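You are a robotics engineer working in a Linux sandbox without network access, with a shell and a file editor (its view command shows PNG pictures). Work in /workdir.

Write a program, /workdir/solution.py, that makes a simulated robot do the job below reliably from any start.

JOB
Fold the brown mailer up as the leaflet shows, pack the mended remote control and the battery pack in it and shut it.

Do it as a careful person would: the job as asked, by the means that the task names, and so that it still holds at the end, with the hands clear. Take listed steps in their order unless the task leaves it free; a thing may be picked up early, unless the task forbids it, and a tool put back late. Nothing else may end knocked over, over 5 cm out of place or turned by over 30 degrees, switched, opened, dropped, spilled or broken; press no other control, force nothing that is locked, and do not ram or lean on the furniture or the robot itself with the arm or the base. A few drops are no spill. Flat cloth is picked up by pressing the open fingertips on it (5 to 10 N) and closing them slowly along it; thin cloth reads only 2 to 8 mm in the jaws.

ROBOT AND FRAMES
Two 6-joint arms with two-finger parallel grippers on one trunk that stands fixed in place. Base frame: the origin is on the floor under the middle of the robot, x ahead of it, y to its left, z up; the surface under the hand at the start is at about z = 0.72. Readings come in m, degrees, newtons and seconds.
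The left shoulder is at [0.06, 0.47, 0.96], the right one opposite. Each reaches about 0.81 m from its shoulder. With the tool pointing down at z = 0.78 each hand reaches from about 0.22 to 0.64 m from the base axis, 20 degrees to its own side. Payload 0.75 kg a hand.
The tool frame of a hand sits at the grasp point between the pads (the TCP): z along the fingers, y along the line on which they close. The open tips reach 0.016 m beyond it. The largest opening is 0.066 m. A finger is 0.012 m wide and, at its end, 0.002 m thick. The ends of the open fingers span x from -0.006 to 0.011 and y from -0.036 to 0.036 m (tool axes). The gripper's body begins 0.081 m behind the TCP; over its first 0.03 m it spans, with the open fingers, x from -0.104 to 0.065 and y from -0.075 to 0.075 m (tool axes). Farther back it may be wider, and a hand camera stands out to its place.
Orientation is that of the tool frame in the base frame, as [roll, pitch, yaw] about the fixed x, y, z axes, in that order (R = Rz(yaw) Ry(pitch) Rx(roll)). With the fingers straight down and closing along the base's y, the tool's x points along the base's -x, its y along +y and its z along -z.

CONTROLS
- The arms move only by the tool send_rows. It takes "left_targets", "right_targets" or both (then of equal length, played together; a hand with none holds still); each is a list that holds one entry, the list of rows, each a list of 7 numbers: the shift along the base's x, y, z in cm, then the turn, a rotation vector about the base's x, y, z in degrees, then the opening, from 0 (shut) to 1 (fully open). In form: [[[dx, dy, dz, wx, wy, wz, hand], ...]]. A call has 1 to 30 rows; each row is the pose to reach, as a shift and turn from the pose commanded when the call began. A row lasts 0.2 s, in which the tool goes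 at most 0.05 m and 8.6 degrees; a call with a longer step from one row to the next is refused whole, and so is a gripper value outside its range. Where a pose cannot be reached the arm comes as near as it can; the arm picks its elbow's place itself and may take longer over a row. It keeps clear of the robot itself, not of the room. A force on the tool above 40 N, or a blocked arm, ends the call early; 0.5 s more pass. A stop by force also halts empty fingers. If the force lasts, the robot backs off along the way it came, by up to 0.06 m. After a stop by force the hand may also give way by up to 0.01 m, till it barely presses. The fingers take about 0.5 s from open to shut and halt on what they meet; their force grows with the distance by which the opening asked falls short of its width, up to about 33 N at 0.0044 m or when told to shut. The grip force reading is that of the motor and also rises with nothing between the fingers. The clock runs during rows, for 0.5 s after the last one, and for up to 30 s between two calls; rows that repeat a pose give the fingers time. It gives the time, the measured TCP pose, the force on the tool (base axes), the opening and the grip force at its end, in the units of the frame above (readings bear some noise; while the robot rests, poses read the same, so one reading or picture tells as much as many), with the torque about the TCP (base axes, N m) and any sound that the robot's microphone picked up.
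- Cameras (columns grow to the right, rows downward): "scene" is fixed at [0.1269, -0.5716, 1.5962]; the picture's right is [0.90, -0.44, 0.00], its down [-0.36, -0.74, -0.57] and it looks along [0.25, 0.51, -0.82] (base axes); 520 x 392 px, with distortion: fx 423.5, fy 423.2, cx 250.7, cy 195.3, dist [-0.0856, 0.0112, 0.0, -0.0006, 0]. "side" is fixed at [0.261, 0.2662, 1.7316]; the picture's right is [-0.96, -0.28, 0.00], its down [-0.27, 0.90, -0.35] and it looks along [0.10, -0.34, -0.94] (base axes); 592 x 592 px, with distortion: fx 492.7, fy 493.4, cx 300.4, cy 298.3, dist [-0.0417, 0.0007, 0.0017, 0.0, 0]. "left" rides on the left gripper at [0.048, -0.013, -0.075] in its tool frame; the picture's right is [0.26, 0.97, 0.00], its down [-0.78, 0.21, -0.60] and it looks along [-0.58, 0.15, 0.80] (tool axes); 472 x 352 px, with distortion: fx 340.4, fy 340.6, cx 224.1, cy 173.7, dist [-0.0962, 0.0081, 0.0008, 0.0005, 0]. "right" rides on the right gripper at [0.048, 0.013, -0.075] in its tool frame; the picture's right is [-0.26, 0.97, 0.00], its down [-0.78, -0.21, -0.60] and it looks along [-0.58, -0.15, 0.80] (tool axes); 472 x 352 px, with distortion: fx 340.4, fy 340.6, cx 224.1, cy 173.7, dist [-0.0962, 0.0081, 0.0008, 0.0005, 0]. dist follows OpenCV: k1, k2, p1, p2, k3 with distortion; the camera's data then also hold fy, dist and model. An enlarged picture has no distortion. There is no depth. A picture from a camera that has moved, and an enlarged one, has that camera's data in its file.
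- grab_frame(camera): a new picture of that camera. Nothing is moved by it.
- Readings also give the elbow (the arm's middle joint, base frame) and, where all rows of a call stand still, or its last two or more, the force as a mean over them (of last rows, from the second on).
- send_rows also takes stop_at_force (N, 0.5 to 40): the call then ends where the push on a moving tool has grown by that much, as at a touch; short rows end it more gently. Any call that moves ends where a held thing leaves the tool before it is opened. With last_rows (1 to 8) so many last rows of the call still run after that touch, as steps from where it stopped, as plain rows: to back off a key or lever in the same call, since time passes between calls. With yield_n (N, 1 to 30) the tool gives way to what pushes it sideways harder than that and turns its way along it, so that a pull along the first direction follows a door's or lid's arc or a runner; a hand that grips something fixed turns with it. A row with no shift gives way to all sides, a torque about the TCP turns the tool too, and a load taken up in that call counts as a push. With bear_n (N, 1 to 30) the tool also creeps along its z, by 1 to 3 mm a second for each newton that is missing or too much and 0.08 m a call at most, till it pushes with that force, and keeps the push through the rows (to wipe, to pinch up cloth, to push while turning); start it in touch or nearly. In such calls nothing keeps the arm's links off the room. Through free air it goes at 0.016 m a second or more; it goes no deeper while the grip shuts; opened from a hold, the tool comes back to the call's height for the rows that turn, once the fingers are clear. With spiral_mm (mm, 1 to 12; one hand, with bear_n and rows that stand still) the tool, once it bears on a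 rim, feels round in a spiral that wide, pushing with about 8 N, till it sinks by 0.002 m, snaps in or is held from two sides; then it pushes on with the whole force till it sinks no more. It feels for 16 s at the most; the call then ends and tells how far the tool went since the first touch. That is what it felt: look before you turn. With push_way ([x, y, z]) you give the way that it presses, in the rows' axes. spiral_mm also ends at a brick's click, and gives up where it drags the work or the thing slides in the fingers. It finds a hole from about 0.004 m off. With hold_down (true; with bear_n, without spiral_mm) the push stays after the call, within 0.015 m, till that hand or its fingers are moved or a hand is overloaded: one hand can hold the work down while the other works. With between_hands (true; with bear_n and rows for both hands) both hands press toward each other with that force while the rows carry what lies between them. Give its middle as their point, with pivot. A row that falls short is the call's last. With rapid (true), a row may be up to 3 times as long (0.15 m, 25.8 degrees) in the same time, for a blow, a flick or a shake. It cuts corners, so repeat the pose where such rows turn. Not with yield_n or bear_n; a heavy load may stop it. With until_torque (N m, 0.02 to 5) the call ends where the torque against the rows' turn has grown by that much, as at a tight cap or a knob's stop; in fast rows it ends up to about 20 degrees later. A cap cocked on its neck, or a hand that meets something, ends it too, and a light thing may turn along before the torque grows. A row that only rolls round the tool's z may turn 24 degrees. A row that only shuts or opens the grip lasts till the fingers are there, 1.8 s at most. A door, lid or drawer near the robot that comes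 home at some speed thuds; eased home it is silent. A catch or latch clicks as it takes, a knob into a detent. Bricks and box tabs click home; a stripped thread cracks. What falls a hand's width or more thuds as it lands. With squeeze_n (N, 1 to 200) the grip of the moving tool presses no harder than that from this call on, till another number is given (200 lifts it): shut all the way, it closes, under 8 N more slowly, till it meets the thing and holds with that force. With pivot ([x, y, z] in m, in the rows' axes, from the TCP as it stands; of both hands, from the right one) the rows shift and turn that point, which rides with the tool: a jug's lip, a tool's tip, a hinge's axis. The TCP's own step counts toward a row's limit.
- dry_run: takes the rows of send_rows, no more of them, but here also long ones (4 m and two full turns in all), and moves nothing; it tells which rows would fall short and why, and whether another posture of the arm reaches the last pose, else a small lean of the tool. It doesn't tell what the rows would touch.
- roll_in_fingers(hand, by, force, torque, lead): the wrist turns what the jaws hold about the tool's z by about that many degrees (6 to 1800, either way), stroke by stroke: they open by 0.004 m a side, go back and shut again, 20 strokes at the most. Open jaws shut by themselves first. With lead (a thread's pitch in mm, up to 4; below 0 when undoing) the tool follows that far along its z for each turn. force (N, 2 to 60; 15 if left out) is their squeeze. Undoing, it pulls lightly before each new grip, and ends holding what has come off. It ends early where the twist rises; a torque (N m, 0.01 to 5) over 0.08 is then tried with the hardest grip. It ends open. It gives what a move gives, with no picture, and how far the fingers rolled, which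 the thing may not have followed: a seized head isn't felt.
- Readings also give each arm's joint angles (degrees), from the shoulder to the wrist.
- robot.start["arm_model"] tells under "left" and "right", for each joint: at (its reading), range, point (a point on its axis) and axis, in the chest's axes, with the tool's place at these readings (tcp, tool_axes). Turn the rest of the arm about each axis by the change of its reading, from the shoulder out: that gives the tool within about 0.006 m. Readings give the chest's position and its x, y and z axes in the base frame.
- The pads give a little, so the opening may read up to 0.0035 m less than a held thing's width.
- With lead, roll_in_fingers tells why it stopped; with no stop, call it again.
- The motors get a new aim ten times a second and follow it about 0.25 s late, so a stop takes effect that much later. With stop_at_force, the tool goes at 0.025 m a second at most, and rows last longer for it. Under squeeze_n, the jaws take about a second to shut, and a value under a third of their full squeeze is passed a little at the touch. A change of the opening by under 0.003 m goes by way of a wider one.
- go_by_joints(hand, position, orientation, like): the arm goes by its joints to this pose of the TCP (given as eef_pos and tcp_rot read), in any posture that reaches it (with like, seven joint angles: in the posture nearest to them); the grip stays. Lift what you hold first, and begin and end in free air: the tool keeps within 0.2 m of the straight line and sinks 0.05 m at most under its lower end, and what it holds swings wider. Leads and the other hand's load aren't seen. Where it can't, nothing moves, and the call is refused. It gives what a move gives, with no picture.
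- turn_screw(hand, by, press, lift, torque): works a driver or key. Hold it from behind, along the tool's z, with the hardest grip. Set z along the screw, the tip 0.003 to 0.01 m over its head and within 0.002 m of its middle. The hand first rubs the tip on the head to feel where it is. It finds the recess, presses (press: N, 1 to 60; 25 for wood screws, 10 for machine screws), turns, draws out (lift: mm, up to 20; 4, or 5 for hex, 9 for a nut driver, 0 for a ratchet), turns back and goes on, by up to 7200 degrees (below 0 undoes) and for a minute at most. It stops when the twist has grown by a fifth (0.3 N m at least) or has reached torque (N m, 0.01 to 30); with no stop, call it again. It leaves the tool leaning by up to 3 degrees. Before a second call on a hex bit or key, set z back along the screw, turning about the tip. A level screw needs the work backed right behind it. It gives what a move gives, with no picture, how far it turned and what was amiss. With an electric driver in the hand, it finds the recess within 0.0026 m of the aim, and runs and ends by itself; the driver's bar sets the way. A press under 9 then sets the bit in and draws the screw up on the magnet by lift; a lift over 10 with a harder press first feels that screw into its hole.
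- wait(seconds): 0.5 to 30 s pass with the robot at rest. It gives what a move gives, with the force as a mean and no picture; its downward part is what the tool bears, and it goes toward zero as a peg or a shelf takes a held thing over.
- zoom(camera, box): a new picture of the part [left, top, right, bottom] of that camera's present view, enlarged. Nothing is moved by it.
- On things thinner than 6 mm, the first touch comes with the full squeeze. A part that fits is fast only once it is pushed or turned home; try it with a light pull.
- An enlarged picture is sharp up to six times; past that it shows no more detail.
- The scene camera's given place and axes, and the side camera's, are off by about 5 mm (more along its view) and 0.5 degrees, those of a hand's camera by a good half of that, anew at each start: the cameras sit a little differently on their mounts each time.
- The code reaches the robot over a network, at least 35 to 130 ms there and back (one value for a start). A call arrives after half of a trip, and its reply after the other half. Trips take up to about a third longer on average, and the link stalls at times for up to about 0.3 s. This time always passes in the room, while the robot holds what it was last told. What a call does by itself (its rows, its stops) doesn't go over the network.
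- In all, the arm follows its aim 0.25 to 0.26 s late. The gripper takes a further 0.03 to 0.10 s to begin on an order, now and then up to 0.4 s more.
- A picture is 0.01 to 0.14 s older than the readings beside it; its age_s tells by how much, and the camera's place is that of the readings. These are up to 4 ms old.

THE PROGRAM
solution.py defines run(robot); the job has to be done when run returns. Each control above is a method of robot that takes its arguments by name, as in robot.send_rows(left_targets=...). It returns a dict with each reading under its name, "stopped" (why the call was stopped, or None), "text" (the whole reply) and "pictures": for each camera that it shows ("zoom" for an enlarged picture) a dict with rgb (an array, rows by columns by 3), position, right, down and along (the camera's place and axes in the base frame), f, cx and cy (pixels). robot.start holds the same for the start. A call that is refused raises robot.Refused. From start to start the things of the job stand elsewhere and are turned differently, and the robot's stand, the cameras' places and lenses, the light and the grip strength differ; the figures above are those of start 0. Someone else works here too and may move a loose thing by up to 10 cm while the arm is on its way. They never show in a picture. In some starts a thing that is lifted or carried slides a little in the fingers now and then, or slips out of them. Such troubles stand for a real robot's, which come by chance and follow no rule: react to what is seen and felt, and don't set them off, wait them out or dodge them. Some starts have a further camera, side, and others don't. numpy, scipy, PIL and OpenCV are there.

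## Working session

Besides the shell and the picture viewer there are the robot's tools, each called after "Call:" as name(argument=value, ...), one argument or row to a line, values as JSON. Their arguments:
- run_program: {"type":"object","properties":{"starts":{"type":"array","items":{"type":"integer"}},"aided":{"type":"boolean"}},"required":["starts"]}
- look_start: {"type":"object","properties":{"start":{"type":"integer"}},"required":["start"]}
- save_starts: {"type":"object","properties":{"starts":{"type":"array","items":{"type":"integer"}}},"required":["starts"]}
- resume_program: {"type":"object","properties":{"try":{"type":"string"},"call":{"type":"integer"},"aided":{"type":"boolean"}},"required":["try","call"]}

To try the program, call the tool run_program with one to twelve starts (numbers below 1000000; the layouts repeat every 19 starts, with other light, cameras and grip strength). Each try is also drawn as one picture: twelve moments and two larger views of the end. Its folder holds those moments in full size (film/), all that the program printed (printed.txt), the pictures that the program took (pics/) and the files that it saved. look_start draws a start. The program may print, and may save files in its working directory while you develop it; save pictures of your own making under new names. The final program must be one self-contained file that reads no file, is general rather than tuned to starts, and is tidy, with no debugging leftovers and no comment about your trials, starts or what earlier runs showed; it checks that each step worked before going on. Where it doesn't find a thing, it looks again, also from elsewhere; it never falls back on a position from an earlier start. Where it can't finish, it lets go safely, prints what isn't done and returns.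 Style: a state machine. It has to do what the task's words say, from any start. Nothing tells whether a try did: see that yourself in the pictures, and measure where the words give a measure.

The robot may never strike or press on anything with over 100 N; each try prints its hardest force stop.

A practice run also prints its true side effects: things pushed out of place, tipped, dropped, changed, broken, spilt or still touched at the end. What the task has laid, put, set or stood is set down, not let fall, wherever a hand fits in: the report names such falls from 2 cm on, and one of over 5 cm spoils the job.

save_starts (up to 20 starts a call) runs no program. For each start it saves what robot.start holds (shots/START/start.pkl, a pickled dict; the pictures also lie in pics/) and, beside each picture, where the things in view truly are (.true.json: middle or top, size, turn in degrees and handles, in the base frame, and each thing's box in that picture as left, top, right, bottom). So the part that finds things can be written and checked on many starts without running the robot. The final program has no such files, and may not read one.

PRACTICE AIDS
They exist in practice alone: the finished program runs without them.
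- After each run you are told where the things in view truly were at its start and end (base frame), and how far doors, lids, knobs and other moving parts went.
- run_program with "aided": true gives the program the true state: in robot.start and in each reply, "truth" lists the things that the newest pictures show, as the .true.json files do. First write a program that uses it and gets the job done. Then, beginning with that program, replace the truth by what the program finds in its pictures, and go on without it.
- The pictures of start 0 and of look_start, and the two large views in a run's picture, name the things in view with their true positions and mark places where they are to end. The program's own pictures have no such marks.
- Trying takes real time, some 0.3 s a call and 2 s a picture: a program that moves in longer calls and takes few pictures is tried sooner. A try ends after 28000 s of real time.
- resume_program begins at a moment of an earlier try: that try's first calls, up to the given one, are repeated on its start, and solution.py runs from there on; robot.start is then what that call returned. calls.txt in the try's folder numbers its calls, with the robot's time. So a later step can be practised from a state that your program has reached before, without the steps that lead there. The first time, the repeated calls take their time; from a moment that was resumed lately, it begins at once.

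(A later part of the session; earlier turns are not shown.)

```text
truly, at the end (base frame, m): brown mailer middle [0.373, -0.011, 0.721], turned -92.0 degrees; mended remote control middle [0.358, -0.005, 0.731], turned 178.0 degrees; brown mailer inside top [0.377, -0.011, 0.723], turned -92.0 degrees; battery pack middle [0.404, -0.007, 0.731], turned 89.0 degrees; brown mailer right wall top middle [0.369, -0.106, 0.782], turned to 94.1 degrees (shut 90.0, open 0.0); brown mailer left wall top middle [0.377, 0.084, 0.783], turned to 82.6 degrees (shut 90.0, open 0.0); brown mailer right front ear middle [0.336, -0.105, 0.751], turned to 89.5 degrees (shut 90.0, open 0.0); brown mailer right lid wing middle [0.372, -0.095, 0.767], turned to 98.3 degrees (shut 90.0, open 0.0); brown mailer right outer wall middle [0.369, -0.109, 0.752], turned to 89.5 degrees (shut 90.0, open 0.0); brown mailer left lid wing middle [0.378, 0.073, 0.767], turned to 96.9 degrees (shut 90.0, open 0.0); brown mailer right inner wall middle [0.37, -0.102, 0.752], turned to 85.2 degrees (shut 90.0, open 0.0); brown mailer left front ear middle [0.343, 0.085, 0.751], turned to 89.5 degrees (shut 90.0, open 0.0); brown mailer left outer wall middle [0.377, 0.088, 0.752], turned to 89.6 degrees (shut 90.0, open 0.0); brown mailer left inner wall middle [0.377, 0.08, 0.753], turned to 96.6 degrees (shut 90.0, open 0.0); brown mailer right back ear middle [0.404, -0.107, 0.752], turned to 89.5 degrees (shut 90.0, open 0.0); brown mailer left back ear middle [0.411, 0.083, 0.752], turned to 89.5 degrees (shut 90.0, open 0.0)
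truly, parts that move: brown mailer back wall turns from 90 (shut) to 0 (open) degrees: -0 at the start, -0 to 91.3 on the way, 87 at the end; brown mailer right outer wall turns from 90 (shut) to 0 (open) degrees: -0 at the start, -0.4 to 90.4 on the way, 89.5 at the end; brown mailer front wall turns from 90 (shut) to 0 (open) degrees: 0 at the start, 0 to 142.6 on the way, 88.4 at the end; brown mailer right back ear turns from 90 (shut) to 0 (open) degrees: 0 at the start, -1.3 to 154.2 on the way, 89.5 at the end; brown mailer right wall top turns from 90 (shut) to 0 (open) degrees: 0 at the start, 0 to 94.9 on the way, 94.1 at the end; brown mailer right front ear turns from 90 (shut) to 0 (open) degrees: -0 at the start, -17.4 to 142.8 on the way, 89.5 at the end; brown mailer left outer wall turns from 90 (shut) to 0 (open) degrees: -0 at the start, -0.5 to 90.4 on the way, 89.6 at the end; brown mailer left back ear turns from 90 (shut) to 0 (open) degrees: 0 at the start, -6.7 to 149.2 on the way, 89.5 at the end
Not done: could not press the lid home; the steps from 'shut' on are left.

start 101: the program ran to its end; ended at 795 s after 353 calls; force stops 0; side effects: none; picture: runs/106_start101/film.png
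truly, at the start (base frame, m): brown mailer middle [0.311, 0.039, 0.721], turned -126.0 degrees; mended remote control middle [0.312, -0.314, 0.728], turned -109.0 degrees; brown mailer inside top [0.314, 0.037, 0.723], turned -126.0 degrees; battery pack middle [0.468, -0.324, 0.728], turned -97.0 degrees; brown mailer left back ear middle [0.453, 0.087, 0.721], turned to 0.0 degrees (shut 90.0, open 0.0); brown mailer back wall middle [0.384, -0.013, 0.721], turned to -0.0 degrees (shut 90.0, open 0.0); brown mailer left outer wall middle [0.386, 0.144, 0.721], turned to -0.0 degrees (shut 90.0, open 0.0); brown mailer left lid wing middle [0.519, 0.025, 0.721], turned to 0.0 degrees (shut 90.0, open 0.0); brown mailer left wall top middle [0.405, 0.172, 0.721], turned to 0.0 degrees (shut 90.0, open 0.0); brown mailer lid middle [0.455, -0.064, 0.721], turned to -0.0 degrees (shut 90.0, open 0.0); brown mailer left inner wall middle [0.425, 0.199, 0.721], turned to 0.0 degrees (shut 90.0, open 0.0); brown mailer left front ear middle [0.309, 0.189, 0.721], turned to -0.0 degrees (shut 90.0, open 0.0); brown mailer front wall middle [0.238, 0.091, 0.721], turned to 0.0 degrees (shut 90.0, open 0.0); brown mailer right back ear middle [0.312, -0.11, 0.721], turned to 0.0 degrees (shut 90.0, open 0.0); brown mailer tuck flap middle [0.523, -0.113, 0.721], turned to -0.0 degrees (shut 90.0, open 0.0); brown mailer right lid wing middle [0.392, -0.154, 0.721], turned to 0.0 degrees (shut 90.0, open 0.0)
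truly, at the end (base frame, m): brown mailer middle [0.368, -0.005, 0.721], turned -88.0 degrees; mended remote control middle [0.355, -0.008, 0.731], turned -178.0 degrees; brown mailer inside top [0.372, -0.005, 0.723], turned -88.0 degrees; battery pack middle [0.4, -0.007, 0.731], turned 92.0 degrees; brown mailer left wall top middle [0.365, 0.09, 0.783], turned to 82.9 degrees (shut 90.0, open 0.0); brown mailer right wall top middle [0.371, -0.1, 0.783], turned to 80.7 degrees (shut 90.0, open 0.0); brown mailer right front ear middle [0.338, -0.101, 0.751], turned to 89.5 degrees (shut 90.0, open 0.0); brown mailer left outer wall middle [0.365, 0.093, 0.752], turned to 89.6 degrees (shut 90.0, open 0.0); brown mailer left front ear middle [0.332, 0.089, 0.751], turned to 89.5 degrees (shut 90.0, open 0.0); brown mailer left lid wing middle [0.366, 0.08, 0.758], turned to 94.1 degrees (shut 90.0, open 0.0); brown mailer left inner wall middle [0.365, 0.086, 0.753], turned to 96.4 degrees (shut 90.0, open 0.0); brown mailer right outer wall middle [0.371, -0.104, 0.752], turned to 89.6 degrees (shut 90.0, open 0.0); brown mailer right lid wing middle [0.371, -0.091, 0.758], turned to 92.1 degrees (shut 90.0, open 0.0); brown mailer right inner wall middle [0.371, -0.097, 0.754], turned to 98.5 degrees (shut 90.0, open 0.0); brown mailer left back ear middle [0.397, 0.091, 0.75], turned to 89.5 degrees (shut 90.0, open 0.0); brown mailer right back ear middle [0.403, -0.099, 0.75], turned to 89.5 degrees (shut 90.0, open 0.0)
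truly, parts that move: brown mailer left back ear turns from 90 (shut) to 0 (open) degrees: 0 at the start, -6.4 to 149.7 on the way, 89.5 at the end; brown mailer back wall turns from 90 (shut) to 0 (open) degrees: -0 at the start, -0 to 91.3 on the way, 91.3 at the end; brown mailer left outer wall turns from 90 (shut) to 0 (open) degrees: -0 at the start, -0.3 to 90.4 on the way, 89.6 at the end; brown mailer left lid wing turns from 90 (shut) to 0 (open) degrees: 0 at the start, 0 to 158.7 on the way, 94.1 at the end; brown mailer left wall top turns from 90 (shut) to 0 (open) degrees: 0 at the start, 0 to 82.9 on the way, 82.9 at the end; brown mailer lid turns from 90 (shut) to 0 (open) degrees: -0 at the start, -0 to 91.1 on the way, 91.1 at the end; brown mailer left inner wall turns from 90 (shut) to 0 (open) degrees: 0 at the start, -1.2 to 110.7 on the way, 96.4 at the end; brown mailer left front ear turns from 90 (shut) to 0 (open) degrees: -0 at the start, -21.8 to 147.8 on the way, 89.5 at the end
The mailer is folded, packed and shut.

start 108: the program ran to its end; ended at 777 s after 363 calls; force stops 1, the hardest at 44 N; side effects: none; picture: runs/106_start108/film.png
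truly, at the start (base frame, m): brown mailer middle [0.298, 0.064, 0.721], turned -64.0 degrees; mended remote control middle [0.314, -0.312, 0.728], turned -87.0 degrees; brown mailer inside top [0.302, 0.066, 0.723], turned -64.0 degrees; battery pack middle [0.427, -0.321, 0.728], turned -62.0 degrees; brown mailer right inner wall middle [0.384, -0.113, 0.721], turned to 0.0 degrees (shut 90.0, open 0.0); brown mailer back wall middle [0.379, 0.103, 0.721], turned to -0.0 degrees (shut 90.0, open 0.0); brown mailer right wall top middle [0.37, -0.083, 0.721], turned to 0.0 degrees (shut 90.0, open 0.0); brown mailer right back ear middle [0.431, -0.007, 0.721], turned to 0.0 degrees (shut 90.0, open 0.0); brown mailer lid middle [0.458, 0.141, 0.721], turned to -0.0 degrees (shut 90.0, open 0.0); brown mailer left back ear middle [0.325, 0.211, 0.721], turned to 0.0 degrees (shut 90.0, open 0.0); brown mailer right outer wall middle [0.355, -0.052, 0.721], turned to -0.0 degrees (shut 90.0, open 0.0); brown mailer front wall middle [0.218, 0.025, 0.721], turned to 0.0 degrees (shut 90.0, open 0.0); brown mailer left outer wall middle [0.242, 0.18, 0.721], turned to -0.0 degrees (shut 90.0, open 0.0); brown mailer right front ear middle [0.272, -0.084, 0.721], turned to -0.0 degrees (shut 90.0, open 0.0); brown mailer right lid wing middle [0.507, 0.043, 0.721], turned to 0.0 degrees (shut 90.0, open 0.0); brown mailer left lid wing middle [0.411, 0.24, 0.721], turned to 0.0 degrees (shut 90.0, open 0.0)
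truly, at the end (base frame, m): brown mailer middle [0.377, 0.0, 0.721], turned -87.0 degrees; mended remote control middle [0.369, -0.002, 0.731], turned -177.0 degrees; brown mailer inside top [0.381, 0.0, 0.723], turned -87.0 degrees; battery pack middle [0.411, 0.003, 0.731], turned 94.0 degrees; brown mailer left wall top middle [0.373, 0.095, 0.783], turned to 82.3 degrees (shut 90.0, open 0.0); brown mailer right wall top middle [0.382, -0.095, 0.783], turned to 78.8 degrees (shut 90.0, open 0.0); brown mailer left front ear middle [0.339, 0.093, 0.751], turned to 89.5 degrees (shut 90.0, open 0.0); brown mailer left outer wall middle [0.373, 0.098, 0.752], turned to 89.6 degrees (shut 90.0, open 0.0); brown mailer left lid wing middle [0.375, 0.086, 0.758], turned to 93.2 degrees (shut 90.0, open 0.0); brown mailer left inner wall middle [0.373, 0.091, 0.753], turned to 97.0 degrees (shut 90.0, open 0.0); brown mailer right front ear middle [0.348, -0.097, 0.751], turned to 89.5 degrees (shut 90.0, open 0.0); brown mailer left back ear middle [0.406, 0.096, 0.751], turned to 89.5 degrees (shut 90.0, open 0.0); brown mailer right outer wall middle [0.382, -0.099, 0.752], turned to 89.6 degrees (shut 90.0, open 0.0); brown mailer right lid wing middle [0.383, -0.087, 0.758], turned to 89.8 degrees (shut 90.0, open 0.0); brown mailer right inner wall middle [0.381, -0.091, 0.754], turned to 100.4 degrees (shut 90.0, open 0.0); brown mailer right back ear middle [0.414, -0.094, 0.751], turned to 89.5 degrees (shut 90.0, open 0.0)
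truly, parts that move: brown mailer right inner wall turns from 90 (shut) to 0 (open) degrees: 0 at the start, -1.3 to 108.9 on the way, 100.4 at the end; brown mailer back wall turns from 90 (shut) to 0 (open) degrees: -0 at the start, -0 to 89.8 on the way, 89.8 at the end; brown mailer right wall top turns from 90 (shut) to 0 (open) degrees: 0 at the start, 0 to 80.2 on the way, 78.8 at the end; brown mailer right back ear turns from 90 (shut) to 0 (open) degrees: 0 at the start, -1.2 to 143.8 on the way, 89.5 at the end; brown mailer lid turns from 90 (shut) to 0 (open) degrees: -0 at the start, -0.7 to 92.6 on the way, 92.6 at the end; brown mailer left back ear turns from 90 (shut) to 0 (open) degrees: 0 at the start, -6.8 to 150.2 on the way, 89.5 at the end; brown mailer right outer wall turns from 90 (shut) to 0 (open) degrees: -0 at the start, -0.3 to 90.4 on the way, 89.6 at the end; brown mailer front wall turns from 90 (shut) to 0 (open) degrees: 0 at the start, 0 to 143.9 on the way, 88.4 at the end
side creases: stopped in row 1 (right hand): the force on the tool passed its limit at 44 N (the readings are from after the stop); the commanded pose is now the measured one
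The mailer is folded, packed and shut.

start 110: the program ran to its end; ended at 1244 s after 559 calls; force stops 0; side effects: none; picture: runs/106_start110/film.png
truly, at the start (base frame, m): brown mailer middle [0.31, 0.04, 0.721], turned -105.0 degrees; mended remote control middle [0.258, -0.32, 0.728], turned -84.0 degrees; brown mailer inside top [0.314, 0.039, 0.723], turned -105.0 degrees; battery pack middle [0.487, -0.385, 0.728], turned -76.0 degrees; brown mailer back wall middle [0.397, 0.017, 0.721], turned to -0.0 degrees (shut 90.0, open 0.0); brown mailer left outer wall middle [0.344, 0.165, 0.721], turned to -0.0 degrees (shut 90.0, open 0.0); brown mailer left back ear middle [0.427, 0.134, 0.721], turned to 0.0 degrees (shut 90.0, open 0.0); brown mailer front wall middle [0.224, 0.064, 0.721], turned to 0.0 degrees (shut 90.0, open 0.0); brown mailer lid middle [0.481, -0.007, 0.721], turned to -0.0 degrees (shut 90.0, open 0.0); brown mailer left wall top middle [0.353, 0.197, 0.721], turned to 0.0 degrees (shut 90.0, open 0.0); brown mailer right back ear middle [0.363, -0.1, 0.721], turned to 0.0 degrees (shut 90.0, open 0.0); brown mailer right outer wall middle [0.276, -0.084, 0.721], turned to -0.0 degrees (shut 90.0, open 0.0); brown mailer left front ear middle [0.257, 0.181, 0.721], turned to -0.0 degrees (shut 90.0, open 0.0); brown mailer left lid wing middle [0.511, 0.099, 0.721], turned to 0.0 degrees (shut 90.0, open 0.0); brown mailer left inner wall middle [0.362, 0.23, 0.721], turned to 0.0 degrees (shut 90.0, open 0.0); brown mailer right wall top middle [0.267, -0.117, 0.721], turned to 0.0 degrees (shut 90.0, open 0.0)
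truly, at the end (base frame, m): brown mailer middle [0.367, -0.004, 0.721], turned -91.0 degrees; mended remote control middle [0.359, -0.002, 0.731], turned 179.0 degrees; brown mailer inside top [0.371, -0.004, 0.723], turned -91.0 degrees; battery pack middle [0.399, -0.003, 0.731], turned 90.0 degrees; brown mailer left wall top middle [0.369, 0.092, 0.783], turned to 83.5 degrees (shut 90.0, open 0.0); brown mailer right wall top middle [0.364, -0.099, 0.782], turned to 93.1 degrees (shut 90.0, open 0.0); brown mailer left lid wing middle [0.369, 0.08, 0.767], turned to 99.6 degrees (shut 90.0, open 0.0); brown mailer right front ear middle [0.33, -0.098, 0.752], turned to 89.5 degrees (shut 90.0, open 0.0); brown mailer right lid wing middle [0.365, -0.087, 0.767], turned to 100.1 degrees (shut 90.0, open 0.0); brown mailer left front ear middle [0.335, 0.092, 0.752], turned to 89.5 degrees (shut 90.0, open 0.0); brown mailer left outer wall middle [0.369, 0.095, 0.752], turned to 89.6 degrees (shut 90.0, open 0.0); brown mailer left inner wall middle [0.369, 0.088, 0.753], turned to 95.8 degrees (shut 90.0, open 0.0); brown mailer right outer wall middle [0.364, -0.102, 0.752], turned to 89.5 degrees (shut 90.0, open 0.0); brown mailer right inner wall middle [0.365, -0.095, 0.752], turned to 86.2 degrees (shut 90.0, open 0.0); brown mailer left back ear middle [0.403, 0.091, 0.751], turned to 89.5 degrees (shut 90.0, open 0.0); brown mailer right back ear middle [0.398, -0.1, 0.751], turned to 89.5 degrees (shut 90.0, open 0.0)
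truly, parts that move: brown mailer back wall turns from 90 (shut) to 0 (open) degrees: -0 at the start, -0 to 91.3 on the way, 88.3 at the end; brown mailer left outer wall turns from 90 (shut) to 0 (open) degrees: -0 at the start, -0.3 to 90.4 on the way, 89.6 at the end; brown mailer left back ear turns from 90 (shut) to 0 (open) degrees: 0 at the start, -5.6 to 150.3 on the way, 89.5 at the end; brown mailer front wall turns from 90 (shut) to 0 (open) degrees: 0 at the start, 0 to 141.1 on the way, 87.3 at the end; brown mailer lid turns from 90 (shut) to 0 (open) degrees: -0 at the start, -0.1 to 94.7 on the way, 85 at the end; brown mailer left wall top turns from 90 (shut) to 0 (open) degrees: 0 at the start, 0 to 84.7 on the way, 83.5 at the end; brown mailer right back ear turns from 90 (shut) to 0 (open) degrees: 0 at the start, -1.3 to 155.7 on the way, 89.5 at the end; brown mailer right outer wall turns from 90 (shut) to 0 (open) degrees: -0 at the start, -0.4 to 90.4 on the way, 89.5 at the end
Not done: could not press the lid home; the steps from 'shut' on are left.

start 113: the program ran to its end; ended at 755 s after 353 calls; force stops 0; side effects: none; picture: runs/106_start113/film.png
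truly, at the start (base frame, m): brown mailer middle [0.287, 0.074, 0.721], turned -96.0 degrees; mended remote control middle [0.318, -0.318, 0.728], turned -55.0 degrees; brown mailer inside top [0.291, 0.074, 0.723], turned -96.0 degrees; battery pack middle [0.45, -0.341, 0.728], turned -64.0 degrees; brown mailer back wall middle [0.376, 0.065, 0.721], turned to -0.0 degrees (shut 90.0, open 0.0); brown mailer right back ear middle [0.362, -0.055, 0.721], turned to 0.0 degrees (shut 90.0, open 0.0); brown mailer lid middle [0.463, 0.057, 0.721], turned to -0.0 degrees (shut 90.0, open 0.0); brown mailer right outer wall middle [0.274, -0.054, 0.721], turned to -0.0 degrees (shut 90.0, open 0.0); brown mailer right lid wing middle [0.453, -0.052, 0.721], turned to 0.0 degrees (shut 90.0, open 0.0); brown mailer right wall top middle [0.271, -0.088, 0.721], turned to 0.0 degrees (shut 90.0, open 0.0); brown mailer left back ear middle [0.386, 0.186, 0.721], turned to 0.0 degrees (shut 90.0, open 0.0); brown mailer front wall middle [0.198, 0.083, 0.721], turned to 0.0 degrees (shut 90.0, open 0.0); brown mailer left outer wall middle [0.299, 0.203, 0.721], turned to -0.0 degrees (shut 90.0, open 0.0); brown mailer left lid wing middle [0.475, 0.166, 0.721], turned to 0.0 degrees (shut 90.0, open 0.0); brown mailer right front ear middle [0.187, -0.038, 0.721], turned to -0.0 degrees (shut 90.0, open 0.0); brown mailer right inner wall middle [0.267, -0.121, 0.721], turned to 0.0 degrees (shut 90.0, open 0.0)
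truly, at the end (base frame, m): brown mailer middle [0.362, -0.005, 0.721], turned -91.0 degrees; mended remote control middle [0.348, -0.009, 0.731], turned 179.0 degrees; battery pack middle [0.396, -0.005, 0.731], turned 89.0 degrees; brown mailer right wall top middle [0.36, -0.1, 0.783], turned to 79.2 degrees (shut 90.0, open 0.0); brown mailer left wall top middle [0.363, 0.09, 0.783], turned to 82.8 degrees (shut 90.0, open 0.0); brown mailer right front ear middle [0.326, -0.1, 0.752], turned to 89.5 degrees (shut 90.0, open 0.0); brown mailer right outer wall middle [0.36, -0.104, 0.752], turned to 89.6 degrees (shut 90.0, open 0.0); brown mailer left front ear middle [0.33, 0.091, 0.752], turned to 89.5 degrees (shut 90.0, open 0.0); brown mailer right lid wing middle [0.36, -0.091, 0.758], turned to 92.5 degrees (shut 90.0, open 0.0); brown mailer left outer wall middle [0.363, 0.093, 0.752], turned to 89.6 degrees (shut 90.0, open 0.0); brown mailer right inner wall middle [0.36, -0.097, 0.754], turned to 100.1 degrees (shut 90.0, open 0.0); brown mailer left lid wing middle [0.363, 0.081, 0.758], turned to 92.6 degrees (shut 90.0, open 0.0); brown mailer left inner wall middle [0.363, 0.086, 0.753], turned to 96.5 degrees (shut 90.0, open 0.0); brown mailer left back ear middle [0.395, 0.089, 0.75], turned to 89.5 degrees (shut 90.0, open 0.0); brown mailer right back ear middle [0.392, -0.101, 0.75], turned to 89.5 degrees (shut 90.0, open 0.0); brown mailer lid middle [0.362, -0.005, 0.78], turned to 91.0 degrees (shut 90.0, open 0.0)
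truly, parts that move: brown mailer back wall turns from 90 (shut) to 0 (open) degrees: -0 at the start, -0 to 91.3 on the way, 91.3 at the end; brown mailer right back ear turns from 90 (shut) to 0 (open) degrees: 0 at the start, -1.2 to 148.3 on the way, 89.5 at the end; brown mailer lid turns from 90 (shut) to 0 (open) degrees: -0 at the start, -1.1 to 91.1 on the way, 91 at the end; brown mailer right outer wall turns from 90 (shut) to 0 (open) degrees: -0 at the start, -0.3 to 90.4 on the way, 89.6 at the end; brown mailer right lid wing turns from 90 (shut) to 0 (open) degrees: 0 at the start, -1.4 to 158.6 on the way, 92.5 at the end; brown mailer right wall top turns from 90 (shut) to 0 (open) degrees: 0 at the start, 0 to 83.4 on the way, 79.2 at the end; brown mailer left back ear turns from 90 (shut) to 0 (open) degrees: 0 at the start, -6.1 to 152.5 on the way, 89.5 at the end; brown mailer front wall turns from 90 (shut) to 0 (open) degrees: 0 at the start, 0 to 144.5 on the way, 88 at the end
The mailer is folded, packed and shut.

start 112: the program ran to its end; ended at 1126 s after 578 calls; force stops 1, the hardest at 40 N; side effects: none; picture: runs/106_start112/film.png
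truly, at the start (base frame, m): brown mailer middle [0.27, 0.232, 0.721], turned -26.0 degrees; mended remote control middle [0.447, -0.071, 0.728], turned -64.0 degrees; brown mailer inside top [0.272, 0.235, 0.723], turned -26.0 degrees; battery pack middle [0.544, 0.094, 0.728], turned -33.0 degrees; brown mailer right front ear middle [0.34, 0.099, 0.721], turned to -0.0 degrees (shut 90.0, open 0.0); brown mailer front wall middle [0.231, 0.151, 0.721], turned to 0.0 degrees (shut 90.0, open 0.0); brown mailer right outer wall middle [0.386, 0.175, 0.721], turned to -0.0 degrees (shut 90.0, open 0.0); brown mailer right wall top middle [0.416, 0.16, 0.721], turned to 0.0 degrees (shut 90.0, open 0.0); brown mailer right inner wall middle [0.446, 0.146, 0.721], turned to 0.0 degrees (shut 90.0, open 0.0); brown mailer back wall middle [0.309, 0.312, 0.721], turned to -0.0 degrees (shut 90.0, open 0.0); brown mailer lid middle [0.348, 0.391, 0.721], turned to -0.0 degrees (shut 90.0, open 0.0); brown mailer right back ear middle [0.418, 0.258, 0.721], turned to 0.0 degrees (shut 90.0, open 0.0); brown mailer right lid wing middle [0.447, 0.344, 0.721], turned to 0.0 degrees (shut 90.0, open 0.0); brown mailer left front ear middle [0.123, 0.206, 0.721], turned to -0.0 degrees (shut 90.0, open 0.0); brown mailer tuck flap middle [0.385, 0.467, 0.721], turned to -0.0 degrees (shut 90.0, open 0.0); brown mailer left lid wing middle [0.25, 0.44, 0.721], turned to 0.0 degrees (shut 90.0, open 0.0)
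truly, at the end (base frame, m): brown mailer middle [0.367, 0.048, 0.721], turned -88.0 degrees; mended remote control middle [0.356, 0.048, 0.731], turned 1.0 degrees; brown mailer inside top [0.371, 0.048, 0.723], turned -88.0 degrees; battery pack middle [0.554, 0.341, 0.728], turned -48.0 degrees; mailer leaflet middle [0.559, 0.576, 0.853], turned -30.0 degrees; brown mailer left lid wing middle [0.429, 0.159, 0.84], turned to 0.4 degrees (shut 90.0, open 0.0); brown mailer right lid wing middle [0.435, -0.06, 0.841], turned to 0.4 degrees (shut 90.0, open 0.0); brown mailer left back ear middle [0.401, 0.144, 0.754], turned to 89.6 degrees (shut 90.0, open 0.0); brown mailer left wall top middle [0.365, 0.143, 0.783], turned to 80.3 degrees (shut 90.0, open 0.0); brown mailer tuck flap middle [0.431, 0.05, 0.924], turned to 0.5 degrees (shut 90.0, open 0.0); brown mailer right wall top middle [0.37, -0.047, 0.783], turned to 79.5 degrees (shut 90.0, open 0.0); brown mailer left outer wall middle [0.365, 0.146, 0.752], turned to 89.6 degrees (shut 90.0, open 0.0); brown mailer left inner wall middle [0.365, 0.139, 0.754], turned to 98.9 degrees (shut 90.0, open 0.0); brown mailer right front ear middle [0.335, -0.048, 0.753], turned to 89.5 degrees (shut 90.0, open 0.0); brown mailer right outer wall middle [0.37, -0.051, 0.752], turned to 89.6 degrees (shut 90.0, open 0.0); brown mailer right inner wall middle [0.37, -0.044, 0.754], turned to 99.7 degrees (shut 90.0, open 0.0)
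truly, parts that move: brown mailer right front ear turns from 90 (shut) to 0 (open) degrees: -0 at the start, -15.8 to 149.1 on the way, 89.5 at the end; brown mailer front wall turns from 90 (shut) to 0 (open) degrees: 0 at the start, -0.1 to 142.1 on the way, 85.9 at the end; brown mailer right outer wall turns from 90 (shut) to 0 (open) degrees: -0 at the start, -0.7 to 90.4 on the way, 89.6 at the end; brown mailer right wall top turns from 90 (shut) to 0 (open) degrees: 0 at the start, 0 to 80.2 on the way, 79.5 at the end; brown mailer right inner wall turns from 90 (shut) to 0 (open) degrees: 0 at the start, -1.1 to 109.9 on the way, 99.7 at the end; brown mailer back wall turns from 90 (shut) to 0 (open) degrees: -0 at the start, -0.1 to 85.2 on the way, 83.4 at the end; brown mailer lid turns from 90 (shut) to 0 (open) degrees: -0 at the start, -0 to 23.6 on the way, 7.6 at the end; brown mailer right back ear turns from 90 (shut) to 0 (open) degrees: 0 at the start, -6.8 to 150.7 on the way, 89.6 at the end
make room: stopped in row 7 (left hand): the force on the tool changed by as much as was asked; the commanded pose now lies on the row's line, as far along as the tool got
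make room: stopped in row 7 (left hand): the force on the tool changed by as much as was asked; the commanded pose now lies on the row's line, as far along as the tool got
make room: it found no way there; nothing moved
side creases: stopped in row 3 (right hand): the force on the tool passed its limit at 40 N (the readings are from after the stop); the commanded pose is now the measured one
Not done: could not pack the battery pack; the steps from 'pack' on are left.

start 109: the program ran to its end; ended at 796 s after 358 calls; force stops 0; side effects: none; picture: runs/106_start109/film.png
truly, at the start (base frame, m): brown mailer middle [0.272, 0.072, 0.721], turned -81.0 degrees; mended remote control middle [0.301, -0.344, 0.728], turned -81.0 degrees; brown mailer inside top [0.276, 0.072, 0.723], turned -81.0 degrees; battery pack middle [0.444, -0.319, 0.728], turned -80.0 degrees; brown mailer back wall middle [0.361, 0.085, 0.721], turned to -0.0 degrees (shut 90.0, open 0.0); brown mailer right back ear middle [0.378, -0.034, 0.721], turned to 0.0 degrees (shut 90.0, open 0.0); brown mailer lid middle [0.448, 0.099, 0.721], turned to -0.0 degrees (shut 90.0, open 0.0); brown mailer right outer wall middle [0.292, -0.056, 0.721], turned to -0.0 degrees (shut 90.0, open 0.0); brown mailer right lid wing middle [0.465, -0.009, 0.721], turned to 0.0 degrees (shut 90.0, open 0.0); brown mailer right wall top middle [0.297, -0.089, 0.721], turned to 0.0 degrees (shut 90.0, open 0.0); brown mailer left back ear middle [0.341, 0.205, 0.721], turned to 0.0 degrees (shut 90.0, open 0.0); brown mailer front wall middle [0.184, 0.058, 0.721], turned to 0.0 degrees (shut 90.0, open 0.0); brown mailer right inner wall middle [0.302, -0.122, 0.721],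 turned to 0.0 degrees (shut 90.0, open 0.0); brown mailer left outer wall middle [0.253, 0.199, 0.721], turned to -0.0 degrees (shut 90.0, open 0.0); brown mailer left lid wing middle [0.432, 0.207, 0.721], turned to 0.0 degrees (shut 90.0, open 0.0); brown mailer right front ear middle [0.204, -0.061, 0.721], turned to -0.0 degrees (shut 90.0, open 0.0)
truly, at the end (base frame, m): brown mailer middle [0.36, 0.002, 0.721], turned -89.0 degrees; mended remote control middle [0.349, 0.001, 0.731], turned -178.0 degrees; brown mailer inside top [0.364, 0.002, 0.723], turned -89.0 degrees; battery pack middle [0.392, 0.004, 0.731], turned 91.0 degrees; brown mailer left wall top middle [0.358, 0.097, 0.783], turned to 80.5 degrees (shut 90.0, open 0.0); brown mailer right wall top middle [0.362, -0.093, 0.783], turned to 86.0 degrees (shut 90.0, open 0.0); brown mailer left outer wall middle [0.358, 0.101, 0.752], turned to 89.6 degrees (shut 90.0, open 0.0); brown mailer left front ear middle [0.324, 0.097, 0.752], turned to 89.5 degrees (shut 90.0, open 0.0); brown mailer right front ear middle [0.328, -0.094, 0.752], turned to 89.5 degrees (shut 90.0, open 0.0); brown mailer left lid wing middle [0.358, 0.088, 0.758], turned to 93.0 degrees (shut 90.0, open 0.0); brown mailer left inner wall middle [0.358, 0.094, 0.754], turned to 98.7 degrees (shut 90.0, open 0.0); brown mailer left back ear middle [0.39, 0.098, 0.75], turned to 89.5 degrees (shut 90.0, open 0.0); brown mailer right outer wall middle [0.362, -0.096, 0.752], turned to 89.6 degrees (shut 90.0, open 0.0); brown mailer right lid wing middle [0.362, -0.084, 0.758], turned to 92.5 degrees (shut 90.0, open 0.0); brown mailer right inner wall middle [0.362, -0.089, 0.753], turned to 93.3 degrees (shut 90.0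, open 0.0); brown mailer right back ear middle [0.394, -0.092, 0.75], turned to 89.5 degrees (shut 90.0, open 0.0)
truly, parts that move: brown mailer back wall turns from 90 (shut) to 0 (open) degrees: -0 at the start, -0 to 91.3 on the way, 91.3 at the end; brown mailer right back ear turns from 90 (shut) to 0 (open) degrees: 0 at the start, -1.2 to 151.4 on the way, 89.5 at the end; brown mailer lid turns from 90 (shut) to 0 (open) degrees: -0 at the start, -0.4 to 91.1 on the way, 91.1 at the end; brown mailer right outer wall turns from 90 (shut) to 0 (open) degrees: -0 at the start, -0.3 to 90.4 on the way, 89.6 at the end; brown mailer right lid wing turns from 90 (shut) to 0 (open) degrees: 0 at the start, -7 to 157.6 on the way, 92.5 at the end; brown mailer right wall top turns from 90 (shut) to 0 (open) degrees: 0 at the start, 0 to 86 on the way, 86 at the end; brown mailer left back ear turns from 90 (shut) to 0 (open) degrees: 0 at the start, -5.7 to 152.7 on the way, 89.5 at the end; brown mailer front wall turns from 90 (shut) to 0 (open) degrees: 0 at the start, 0 to 144.6 on the way, 87.5 at the end
The mailer is folded, packed and shut.

start 5008: the program ran to its end; ended at 716 s after 324 calls; force stops 0; side effects: none; picture: runs/106_start5008/film.png
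truly, at the start (base frame, m): brown mailer middle [0.316, -0.001, 0.721], turned -84.0 degrees; mended remote control middle [0.298, -0.304, 0.728], turned -78.0 degrees; brown mailer inside top [0.32, 0.0, 0.723], turned -84.0 degrees; battery pack middle [0.422, -0.343, 0.728], turned -92.0 degrees; brown mailer back wall middle [0.405, 0.009, 0.721], turned to -0.0 degrees (shut 90.0, open 0.0); brown mailer left back ear middle [0.39, 0.129, 0.721], turned to 0.0 degrees (shut 90.0, open 0.0); brown mailer left outer wall middle [0.302, 0.128, 0.721], turned to -0.0 degrees (shut 90.0, open 0.0); brown mailer front wall middle [0.227, -0.01, 0.721], turned to 0.0 degrees (shut 90.0, open 0.0); brown mailer lid middle [0.492, 0.018, 0.721], turned to -0.0 degrees (shut 90.0, open 0.0); brown mailer left wall top middle [0.298, 0.161, 0.721], turned to 0.0 degrees (shut 90.0, open 0.0); brown mailer right back ear middle [0.416, -0.112, 0.721], turned to 0.0 degrees (shut 90.0, open 0.0); brown mailer right outer wall middle [0.329, -0.129, 0.721], turned to -0.0 degrees (shut 90.0, open 0.0); brown mailer left front ear middle [0.215, 0.111, 0.721], turned to -0.0 degrees (shut 90.0, open 0.0); brown mailer left lid wing middle [0.481, 0.127, 0.721], turned to 0.0 degrees (shut 90.0, open 0.0); brown mailer left inner wall middle [0.295, 0.195, 0.721], turned to 0.0 degrees (shut 90.0, open 0.0); brown mailer right wall top middle [0.333, -0.163, 0.721], turned to 0.0 degrees (shut 90.0, open 0.0)
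truly, at the end (base frame, m): brown mailer middle [0.364, -0.005, 0.721], turned -89.0 degrees; mended remote control middle [0.356, -0.006, 0.731], turned -178.0 degrees; brown mailer inside top [0.368, -0.004, 0.723], turned -89.0 degrees; battery pack middle [0.4, -0.004, 0.731], turned 91.0 degrees; brown mailer right wall top middle [0.366, -0.1, 0.783], turned to 78.5 degrees (shut 90.0, open 0.0); brown mailer left wall top middle [0.362, 0.091, 0.783], turned to 81.1 degrees (shut 90.0, open 0.0); brown mailer right front ear middle [0.333, -0.1, 0.751], turned to 89.5 degrees (shut 90.0, open 0.0); brown mailer right outer wall middle [0.366, -0.103, 0.752], turned to 89.7 degrees (shut 90.0, open 0.0); brown mailer left outer wall middle [0.362, 0.094, 0.752], turned to 89.6 degrees (shut 90.0, open 0.0); brown mailer right lid wing middle [0.366, -0.091, 0.758], turned to 92.2 degrees (shut 90.0, open 0.0); brown mailer left lid wing middle [0.363, 0.083, 0.758], turned to 89.0 degrees (shut 90.0, open 0.0); brown mailer left front ear middle [0.329, 0.09, 0.751], turned to 89.5 degrees (shut 90.0, open 0.0); brown mailer right inner wall middle [0.366, -0.096, 0.754], turned to 100.7 degrees (shut 90.0, open 0.0); brown mailer left inner wall middle [0.362, 0.087, 0.754], turned to 98.1 degrees (shut 90.0, open 0.0); brown mailer left back ear middle [0.394, 0.091, 0.75], turned to 89.5 degrees (shut 90.0, open 0.0); brown mailer right back ear middle [0.398, -0.099, 0.75], turned to 89.5 degrees (shut 90.0, open 0.0)
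truly, parts that move: brown mailer back wall turns from 90 (shut) to 0 (open) degrees: -0 at the start, -0 to 91.3 on the way, 91.3 at the end; brown mailer left back ear turns from 90 (shut) to 0 (open) degrees: 0 at the start, -6.2 to 149.6 on the way, 89.5 at the end; brown mailer left outer wall turns from 90 (shut) to 0 (open) degrees: -0 at the start, -0.4 to 90.4 on the way, 89.6 at the end; brown mailer front wall turns from 90 (shut) to 0 (open) degrees: 0 at the start, 0 to 144 on the way, 88.9 at the end; brown mailer lid turns from 90 (shut) to 0 (open) degrees: -0 at the start, -0.4 to 91.1 on the way, 91.1 at the end; brown mailer left wall top turns from 90 (shut) to 0 (open) degrees: 0 at the start, 0 to 87.7 on the way, 81.1 at the end; brown mailer right back ear turns from 90 (shut) to 0 (open) degrees: 0 at the start, -1.3 to 151.6 on the way, 89.5 at the end; brown mailer right outer wall turns from 90 (shut) to 0 (open) degrees: -0 at the start, -0.3 to 90.4 on the way, 89.7 at the end
The mailer is folded, packed and shut.

start 777003: the program ran to its end; ended at 930 s after 467 calls; force stops 0; side effects: none; picture: runs/106_start777003/film.png
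truly, at the start (base frame, m): brown mailer middle [0.27, 0.232, 0.721], turned -26.0 degrees; mended remote control middle [0.447, -0.071, 0.728], turned -64.0 degrees; brown mailer inside top [0.272, 0.235, 0.723], turned -26.0 degrees; battery pack middle [0.544, 0.094, 0.728], turned -33.0 degrees; brown mailer right front ear middle [0.34, 0.099, 0.721], turned to -0.0 degrees (shut 90.0, open 0.0); brown mailer right inner wall middle [0.446, 0.145, 0.721], turned to 0.0 degrees (shut 90.0, open 0.0); brown mailer right wall top middle [0.416, 0.16, 0.721], turned to 0.0 degrees (shut 90.0, open 0.0); brown mailer right outer wall middle [0.386, 0.175, 0.721], turned to -0.0 degrees (shut 90.0, open 0.0); brown mailer lid middle [0.348, 0.391, 0.721], turned to -0.0 degrees (shut 90.0, open 0.0); brown mailer front wall middle [0.231, 0.151, 0.721], turned to 0.0 degrees (shut 90.0, open 0.0); brown mailer back wall middle [0.31, 0.312, 0.721], turned to -0.0 degrees (shut 90.0, open 0.0); brown mailer right lid wing middle [0.447, 0.344, 0.721], turned to 0.0 degrees (shut 90.0, open 0.0); mailer leaflet middle [0.526, 0.533, 0.853], turned -41.0 degrees; brown mailer tuck flap middle [0.385, 0.467, 0.721], turned to -0.0 degrees (shut 90.0, open 0.0); brown mailer right back ear middle [0.418, 0.258, 0.721], turned to 0.0 degrees (shut 90.0, open 0.0); brown mailer left lid wing middle [0.25, 0.44, 0.721], turned to 0.0 degrees (shut 90.0, open 0.0)
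truly, at the end (base frame, m): brown mailer middle [0.373, 0.048, 0.721], turned -89.0 degrees; mended remote control middle [0.36, 0.05, 0.731], turned 2.0 degrees; battery pack middle [0.405, 0.049, 0.731], turned -89.0 degrees; brown mailer left wall top middle [0.372, 0.143, 0.783], turned to 81.5 degrees (shut 90.0, open 0.0); brown mailer right wall top middle [0.375, -0.047, 0.783], turned to 78.4 degrees (shut 90.0, open 0.0); brown mailer left outer wall middle [0.371, 0.146, 0.752], turned to 89.6 degrees (shut 90.0, open 0.0); brown mailer right front ear middle [0.341, -0.048, 0.752], turned to 89.5 degrees (shut 90.0, open 0.0); brown mailer left lid wing middle [0.372, 0.133, 0.758], turned to 94.3 degrees (shut 90.0, open 0.0); brown mailer left inner wall middle [0.372, 0.139, 0.754], turned to 97.8 degrees (shut 90.0, open 0.0); brown mailer right outer wall middle [0.375, -0.051, 0.752], turned to 89.7 degrees (shut 90.0, open 0.0); brown mailer left back ear middle [0.404, 0.144, 0.75], turned to 89.5 degrees (shut 90.0, open 0.0); brown mailer right lid wing middle [0.375, -0.037, 0.758], turned to 94.1 degrees (shut 90.0, open 0.0); brown mailer right inner wall middle [0.374, -0.044, 0.754], turned to 100.8 degrees (shut 90.0, open 0.0); brown mailer right back ear middle [0.407, -0.047, 0.75], turned to 89.5 degrees (shut 90.0, open 0.0); brown mailer lid middle [0.373, 0.048, 0.78], turned to 91.0 degrees (shut 90.0, open 0.0); brown mailer front wall middle [0.313, 0.047, 0.752], turned to 88.2 degrees (shut 90.0, open 0.0)
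truly, parts that move: brown mailer right front ear turns from 90 (shut) to 0 (open) degrees: -0 at the start, -13.5 to 147.7 on the way, 89.5 at the end; brown mailer right inner wall turns from 90 (shut) to 0 (open) degrees: 0 at the start, -0.9 to 108.8 on the way, 100.8 at the end; brown mailer right wall top turns from 90 (shut) to 0 (open) degrees: 0 at the start, 0 to 79.7 on the way, 78.4 at the end; brown mailer right outer wall turns from 90 (shut) to 0 (open) degrees: -0 at the start, -1.4 to 90.4 on the way, 89.7 at the end; brown mailer lid turns from 90 (shut) to 0 (open) degrees: -0 at the start, -1.9 to 91.1 on the way, 91 at the end; brown mailer front wall turns from 90 (shut) to 0 (open) degrees: 0 at the start, 0 to 141.3 on the way, 88.2 at the end; brown mailer back wall turns from 90 (shut) to 0 (open) degrees: -0 at the start, -0 to 92.3 on the way, 91.3 at the end; brown mailer right lid wing turns from 90 (shut) to 0 (open) degrees: 0 at the start, -0.6 to 159 on the way, 94.1 at the end
The mailer is folded, packed and shut.

start 42420: the program ran to its end; ended at 759 s after 352 calls; force stops 0; side effects: none; picture: runs/106_start42420/film.png
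truly, at the start (base frame, m): brown mailer middle [0.303, 0.06, 0.721], turned -104.0 degrees; mended remote control middle [0.303, -0.299, 0.728], turned -86.0 degrees; brown mailer inside top [0.307, 0.059, 0.723], turned -104.0 degrees; battery pack middle [0.41, -0.367, 0.728], turned -90.0 degrees; brown mailer right outer wall middle [0.271, -0.065, 0.721], turned to -0.0 degrees (shut 90.0, open 0.0); brown mailer front wall middle [0.217, 0.082, 0.721], turned to 0.0 degrees (shut 90.0, open 0.0); brown mailer back wall middle [0.39, 0.037, 0.721], turned to -0.0 degrees (shut 90.0, open 0.0); brown mailer right lid wing middle [0.449, -0.091, 0.721], turned to 0.0 degrees (shut 90.0, open 0.0); brown mailer right front ear middle [0.187, -0.036, 0.721], turned to -0.0 degrees (shut 90.0, open 0.0); brown mailer right wall top middle [0.262, -0.098, 0.721], turned to 0.0 degrees (shut 90.0, open 0.0); brown mailer right back ear middle [0.358, -0.08, 0.721], turned to 0.0 degrees (shut 90.0, open 0.0); brown mailer right inner wall middle [0.254, -0.13, 0.721], turned to 0.0 degrees (shut 90.0, open 0.0); brown mailer left outer wall middle [0.335, 0.185, 0.721], turned to -0.0 degrees (shut 90.0, open 0.0); brown mailer lid middle [0.475, 0.015, 0.721], turned to -0.0 degrees (shut 90.0, open 0.0); brown mailer left front ear middle [0.248, 0.199, 0.721], turned to -0.0 degrees (shut 90.0, open 0.0); brown mailer left back ear middle [0.419, 0.155, 0.721], turned to 0.0 degrees (shut 90.0, open 0.0)
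truly, at the end (base frame, m): brown mailer middle [0.358, -0.008, 0.721], turned -92.0 degrees; mended remote control middle [0.345, -0.007, 0.731], turned 178.0 degrees; battery pack middle [0.391, -0.011, 0.731], turned 88.0 degrees; brown mailer right wall top middle [0.355, -0.104, 0.783], turned to 80.8 degrees (shut 90.0, open 0.0); brown mailer left wall top middle [0.361, 0.087, 0.783], turned to 80.8 degrees (shut 90.0, open 0.0); brown mailer right front ear middle [0.321, -0.102, 0.752], turned to 89.5 degrees (shut 90.0, open 0.0); brown mailer right outer wall middle [0.355, -0.107, 0.752], turned to 89.6 degrees (shut 90.0, open 0.0); brown mailer right lid wing middle [0.356, -0.095, 0.758], turned to 90.8 degrees (shut 90.0, open 0.0); brown mailer right inner wall middle [0.355, -0.1, 0.754], turned to 98.4 degrees (shut 90.0, open 0.0); brown mailer left front ear middle [0.328, 0.088, 0.752], turned to 89.5 degrees (shut 90.0, open 0.0); brown mailer left outer wall middle [0.362, 0.09, 0.752], turned to 89.6 degrees (shut 90.0, open 0.0); brown mailer left lid wing middle [0.361, 0.077, 0.758], turned to 92.6 degrees (shut 90.0, open 0.0); brown mailer left inner wall middle [0.361, 0.083, 0.754], turned to 98.4 degrees (shut 90.0, open 0.0); brown mailer left back ear middle [0.394, 0.086, 0.75], turned to 89.5 degrees (shut 90.0, open 0.0); brown mailer right back ear middle [0.387, -0.105, 0.75], turned to 89.5 degrees (shut 90.0, open 0.0); brown mailer lid middle [0.358, -0.008, 0.78], turned to 91.0 degrees (shut 90.0, open 0.0)
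truly, parts that move: brown mailer right outer wall turns from 90 (shut) to 0 (open) degrees: -0 at the start, -0.3 to 90.4 on the way, 89.6 at the end; brown mailer front wall turns from 90 (shut) to 0 (open) degrees: 0 at the start, 0 to 143.3 on the way, 87.7 at the end; brown mailer back wall turns from 90 (shut) to 0 (open) degrees: -0 at the start, -0 to 91.3 on the way, 91.3 at the end; brown mailer right lid wing turns from 90 (shut) to 0 (open) degrees: 0 at the start, -1.8 to 155.1 on the way, 90.8 at the end; brown mailer right front ear turns from 90 (shut) to 0 (open) degrees: -0 at the start, -19.4 to 149.4 on the way, 89.5 at the end; brown mailer right wall top turns from 90 (shut) to 0 (open) degrees: 0 at the start, 0 to 85.4 on the way, 80.8 at the end; brown mailer right back ear turns from 90 (shut) to 0 (open) degrees: 0 at the start, -1.2 to 152.8 on the way, 89.5 at the end; brown mailer right inner wall turns from 90 (shut) to 0 (open) degrees: 0 at the start, -1.3 to 103.4 on the way, 98.4 at the end
The mailer is folded, packed and shut.
```

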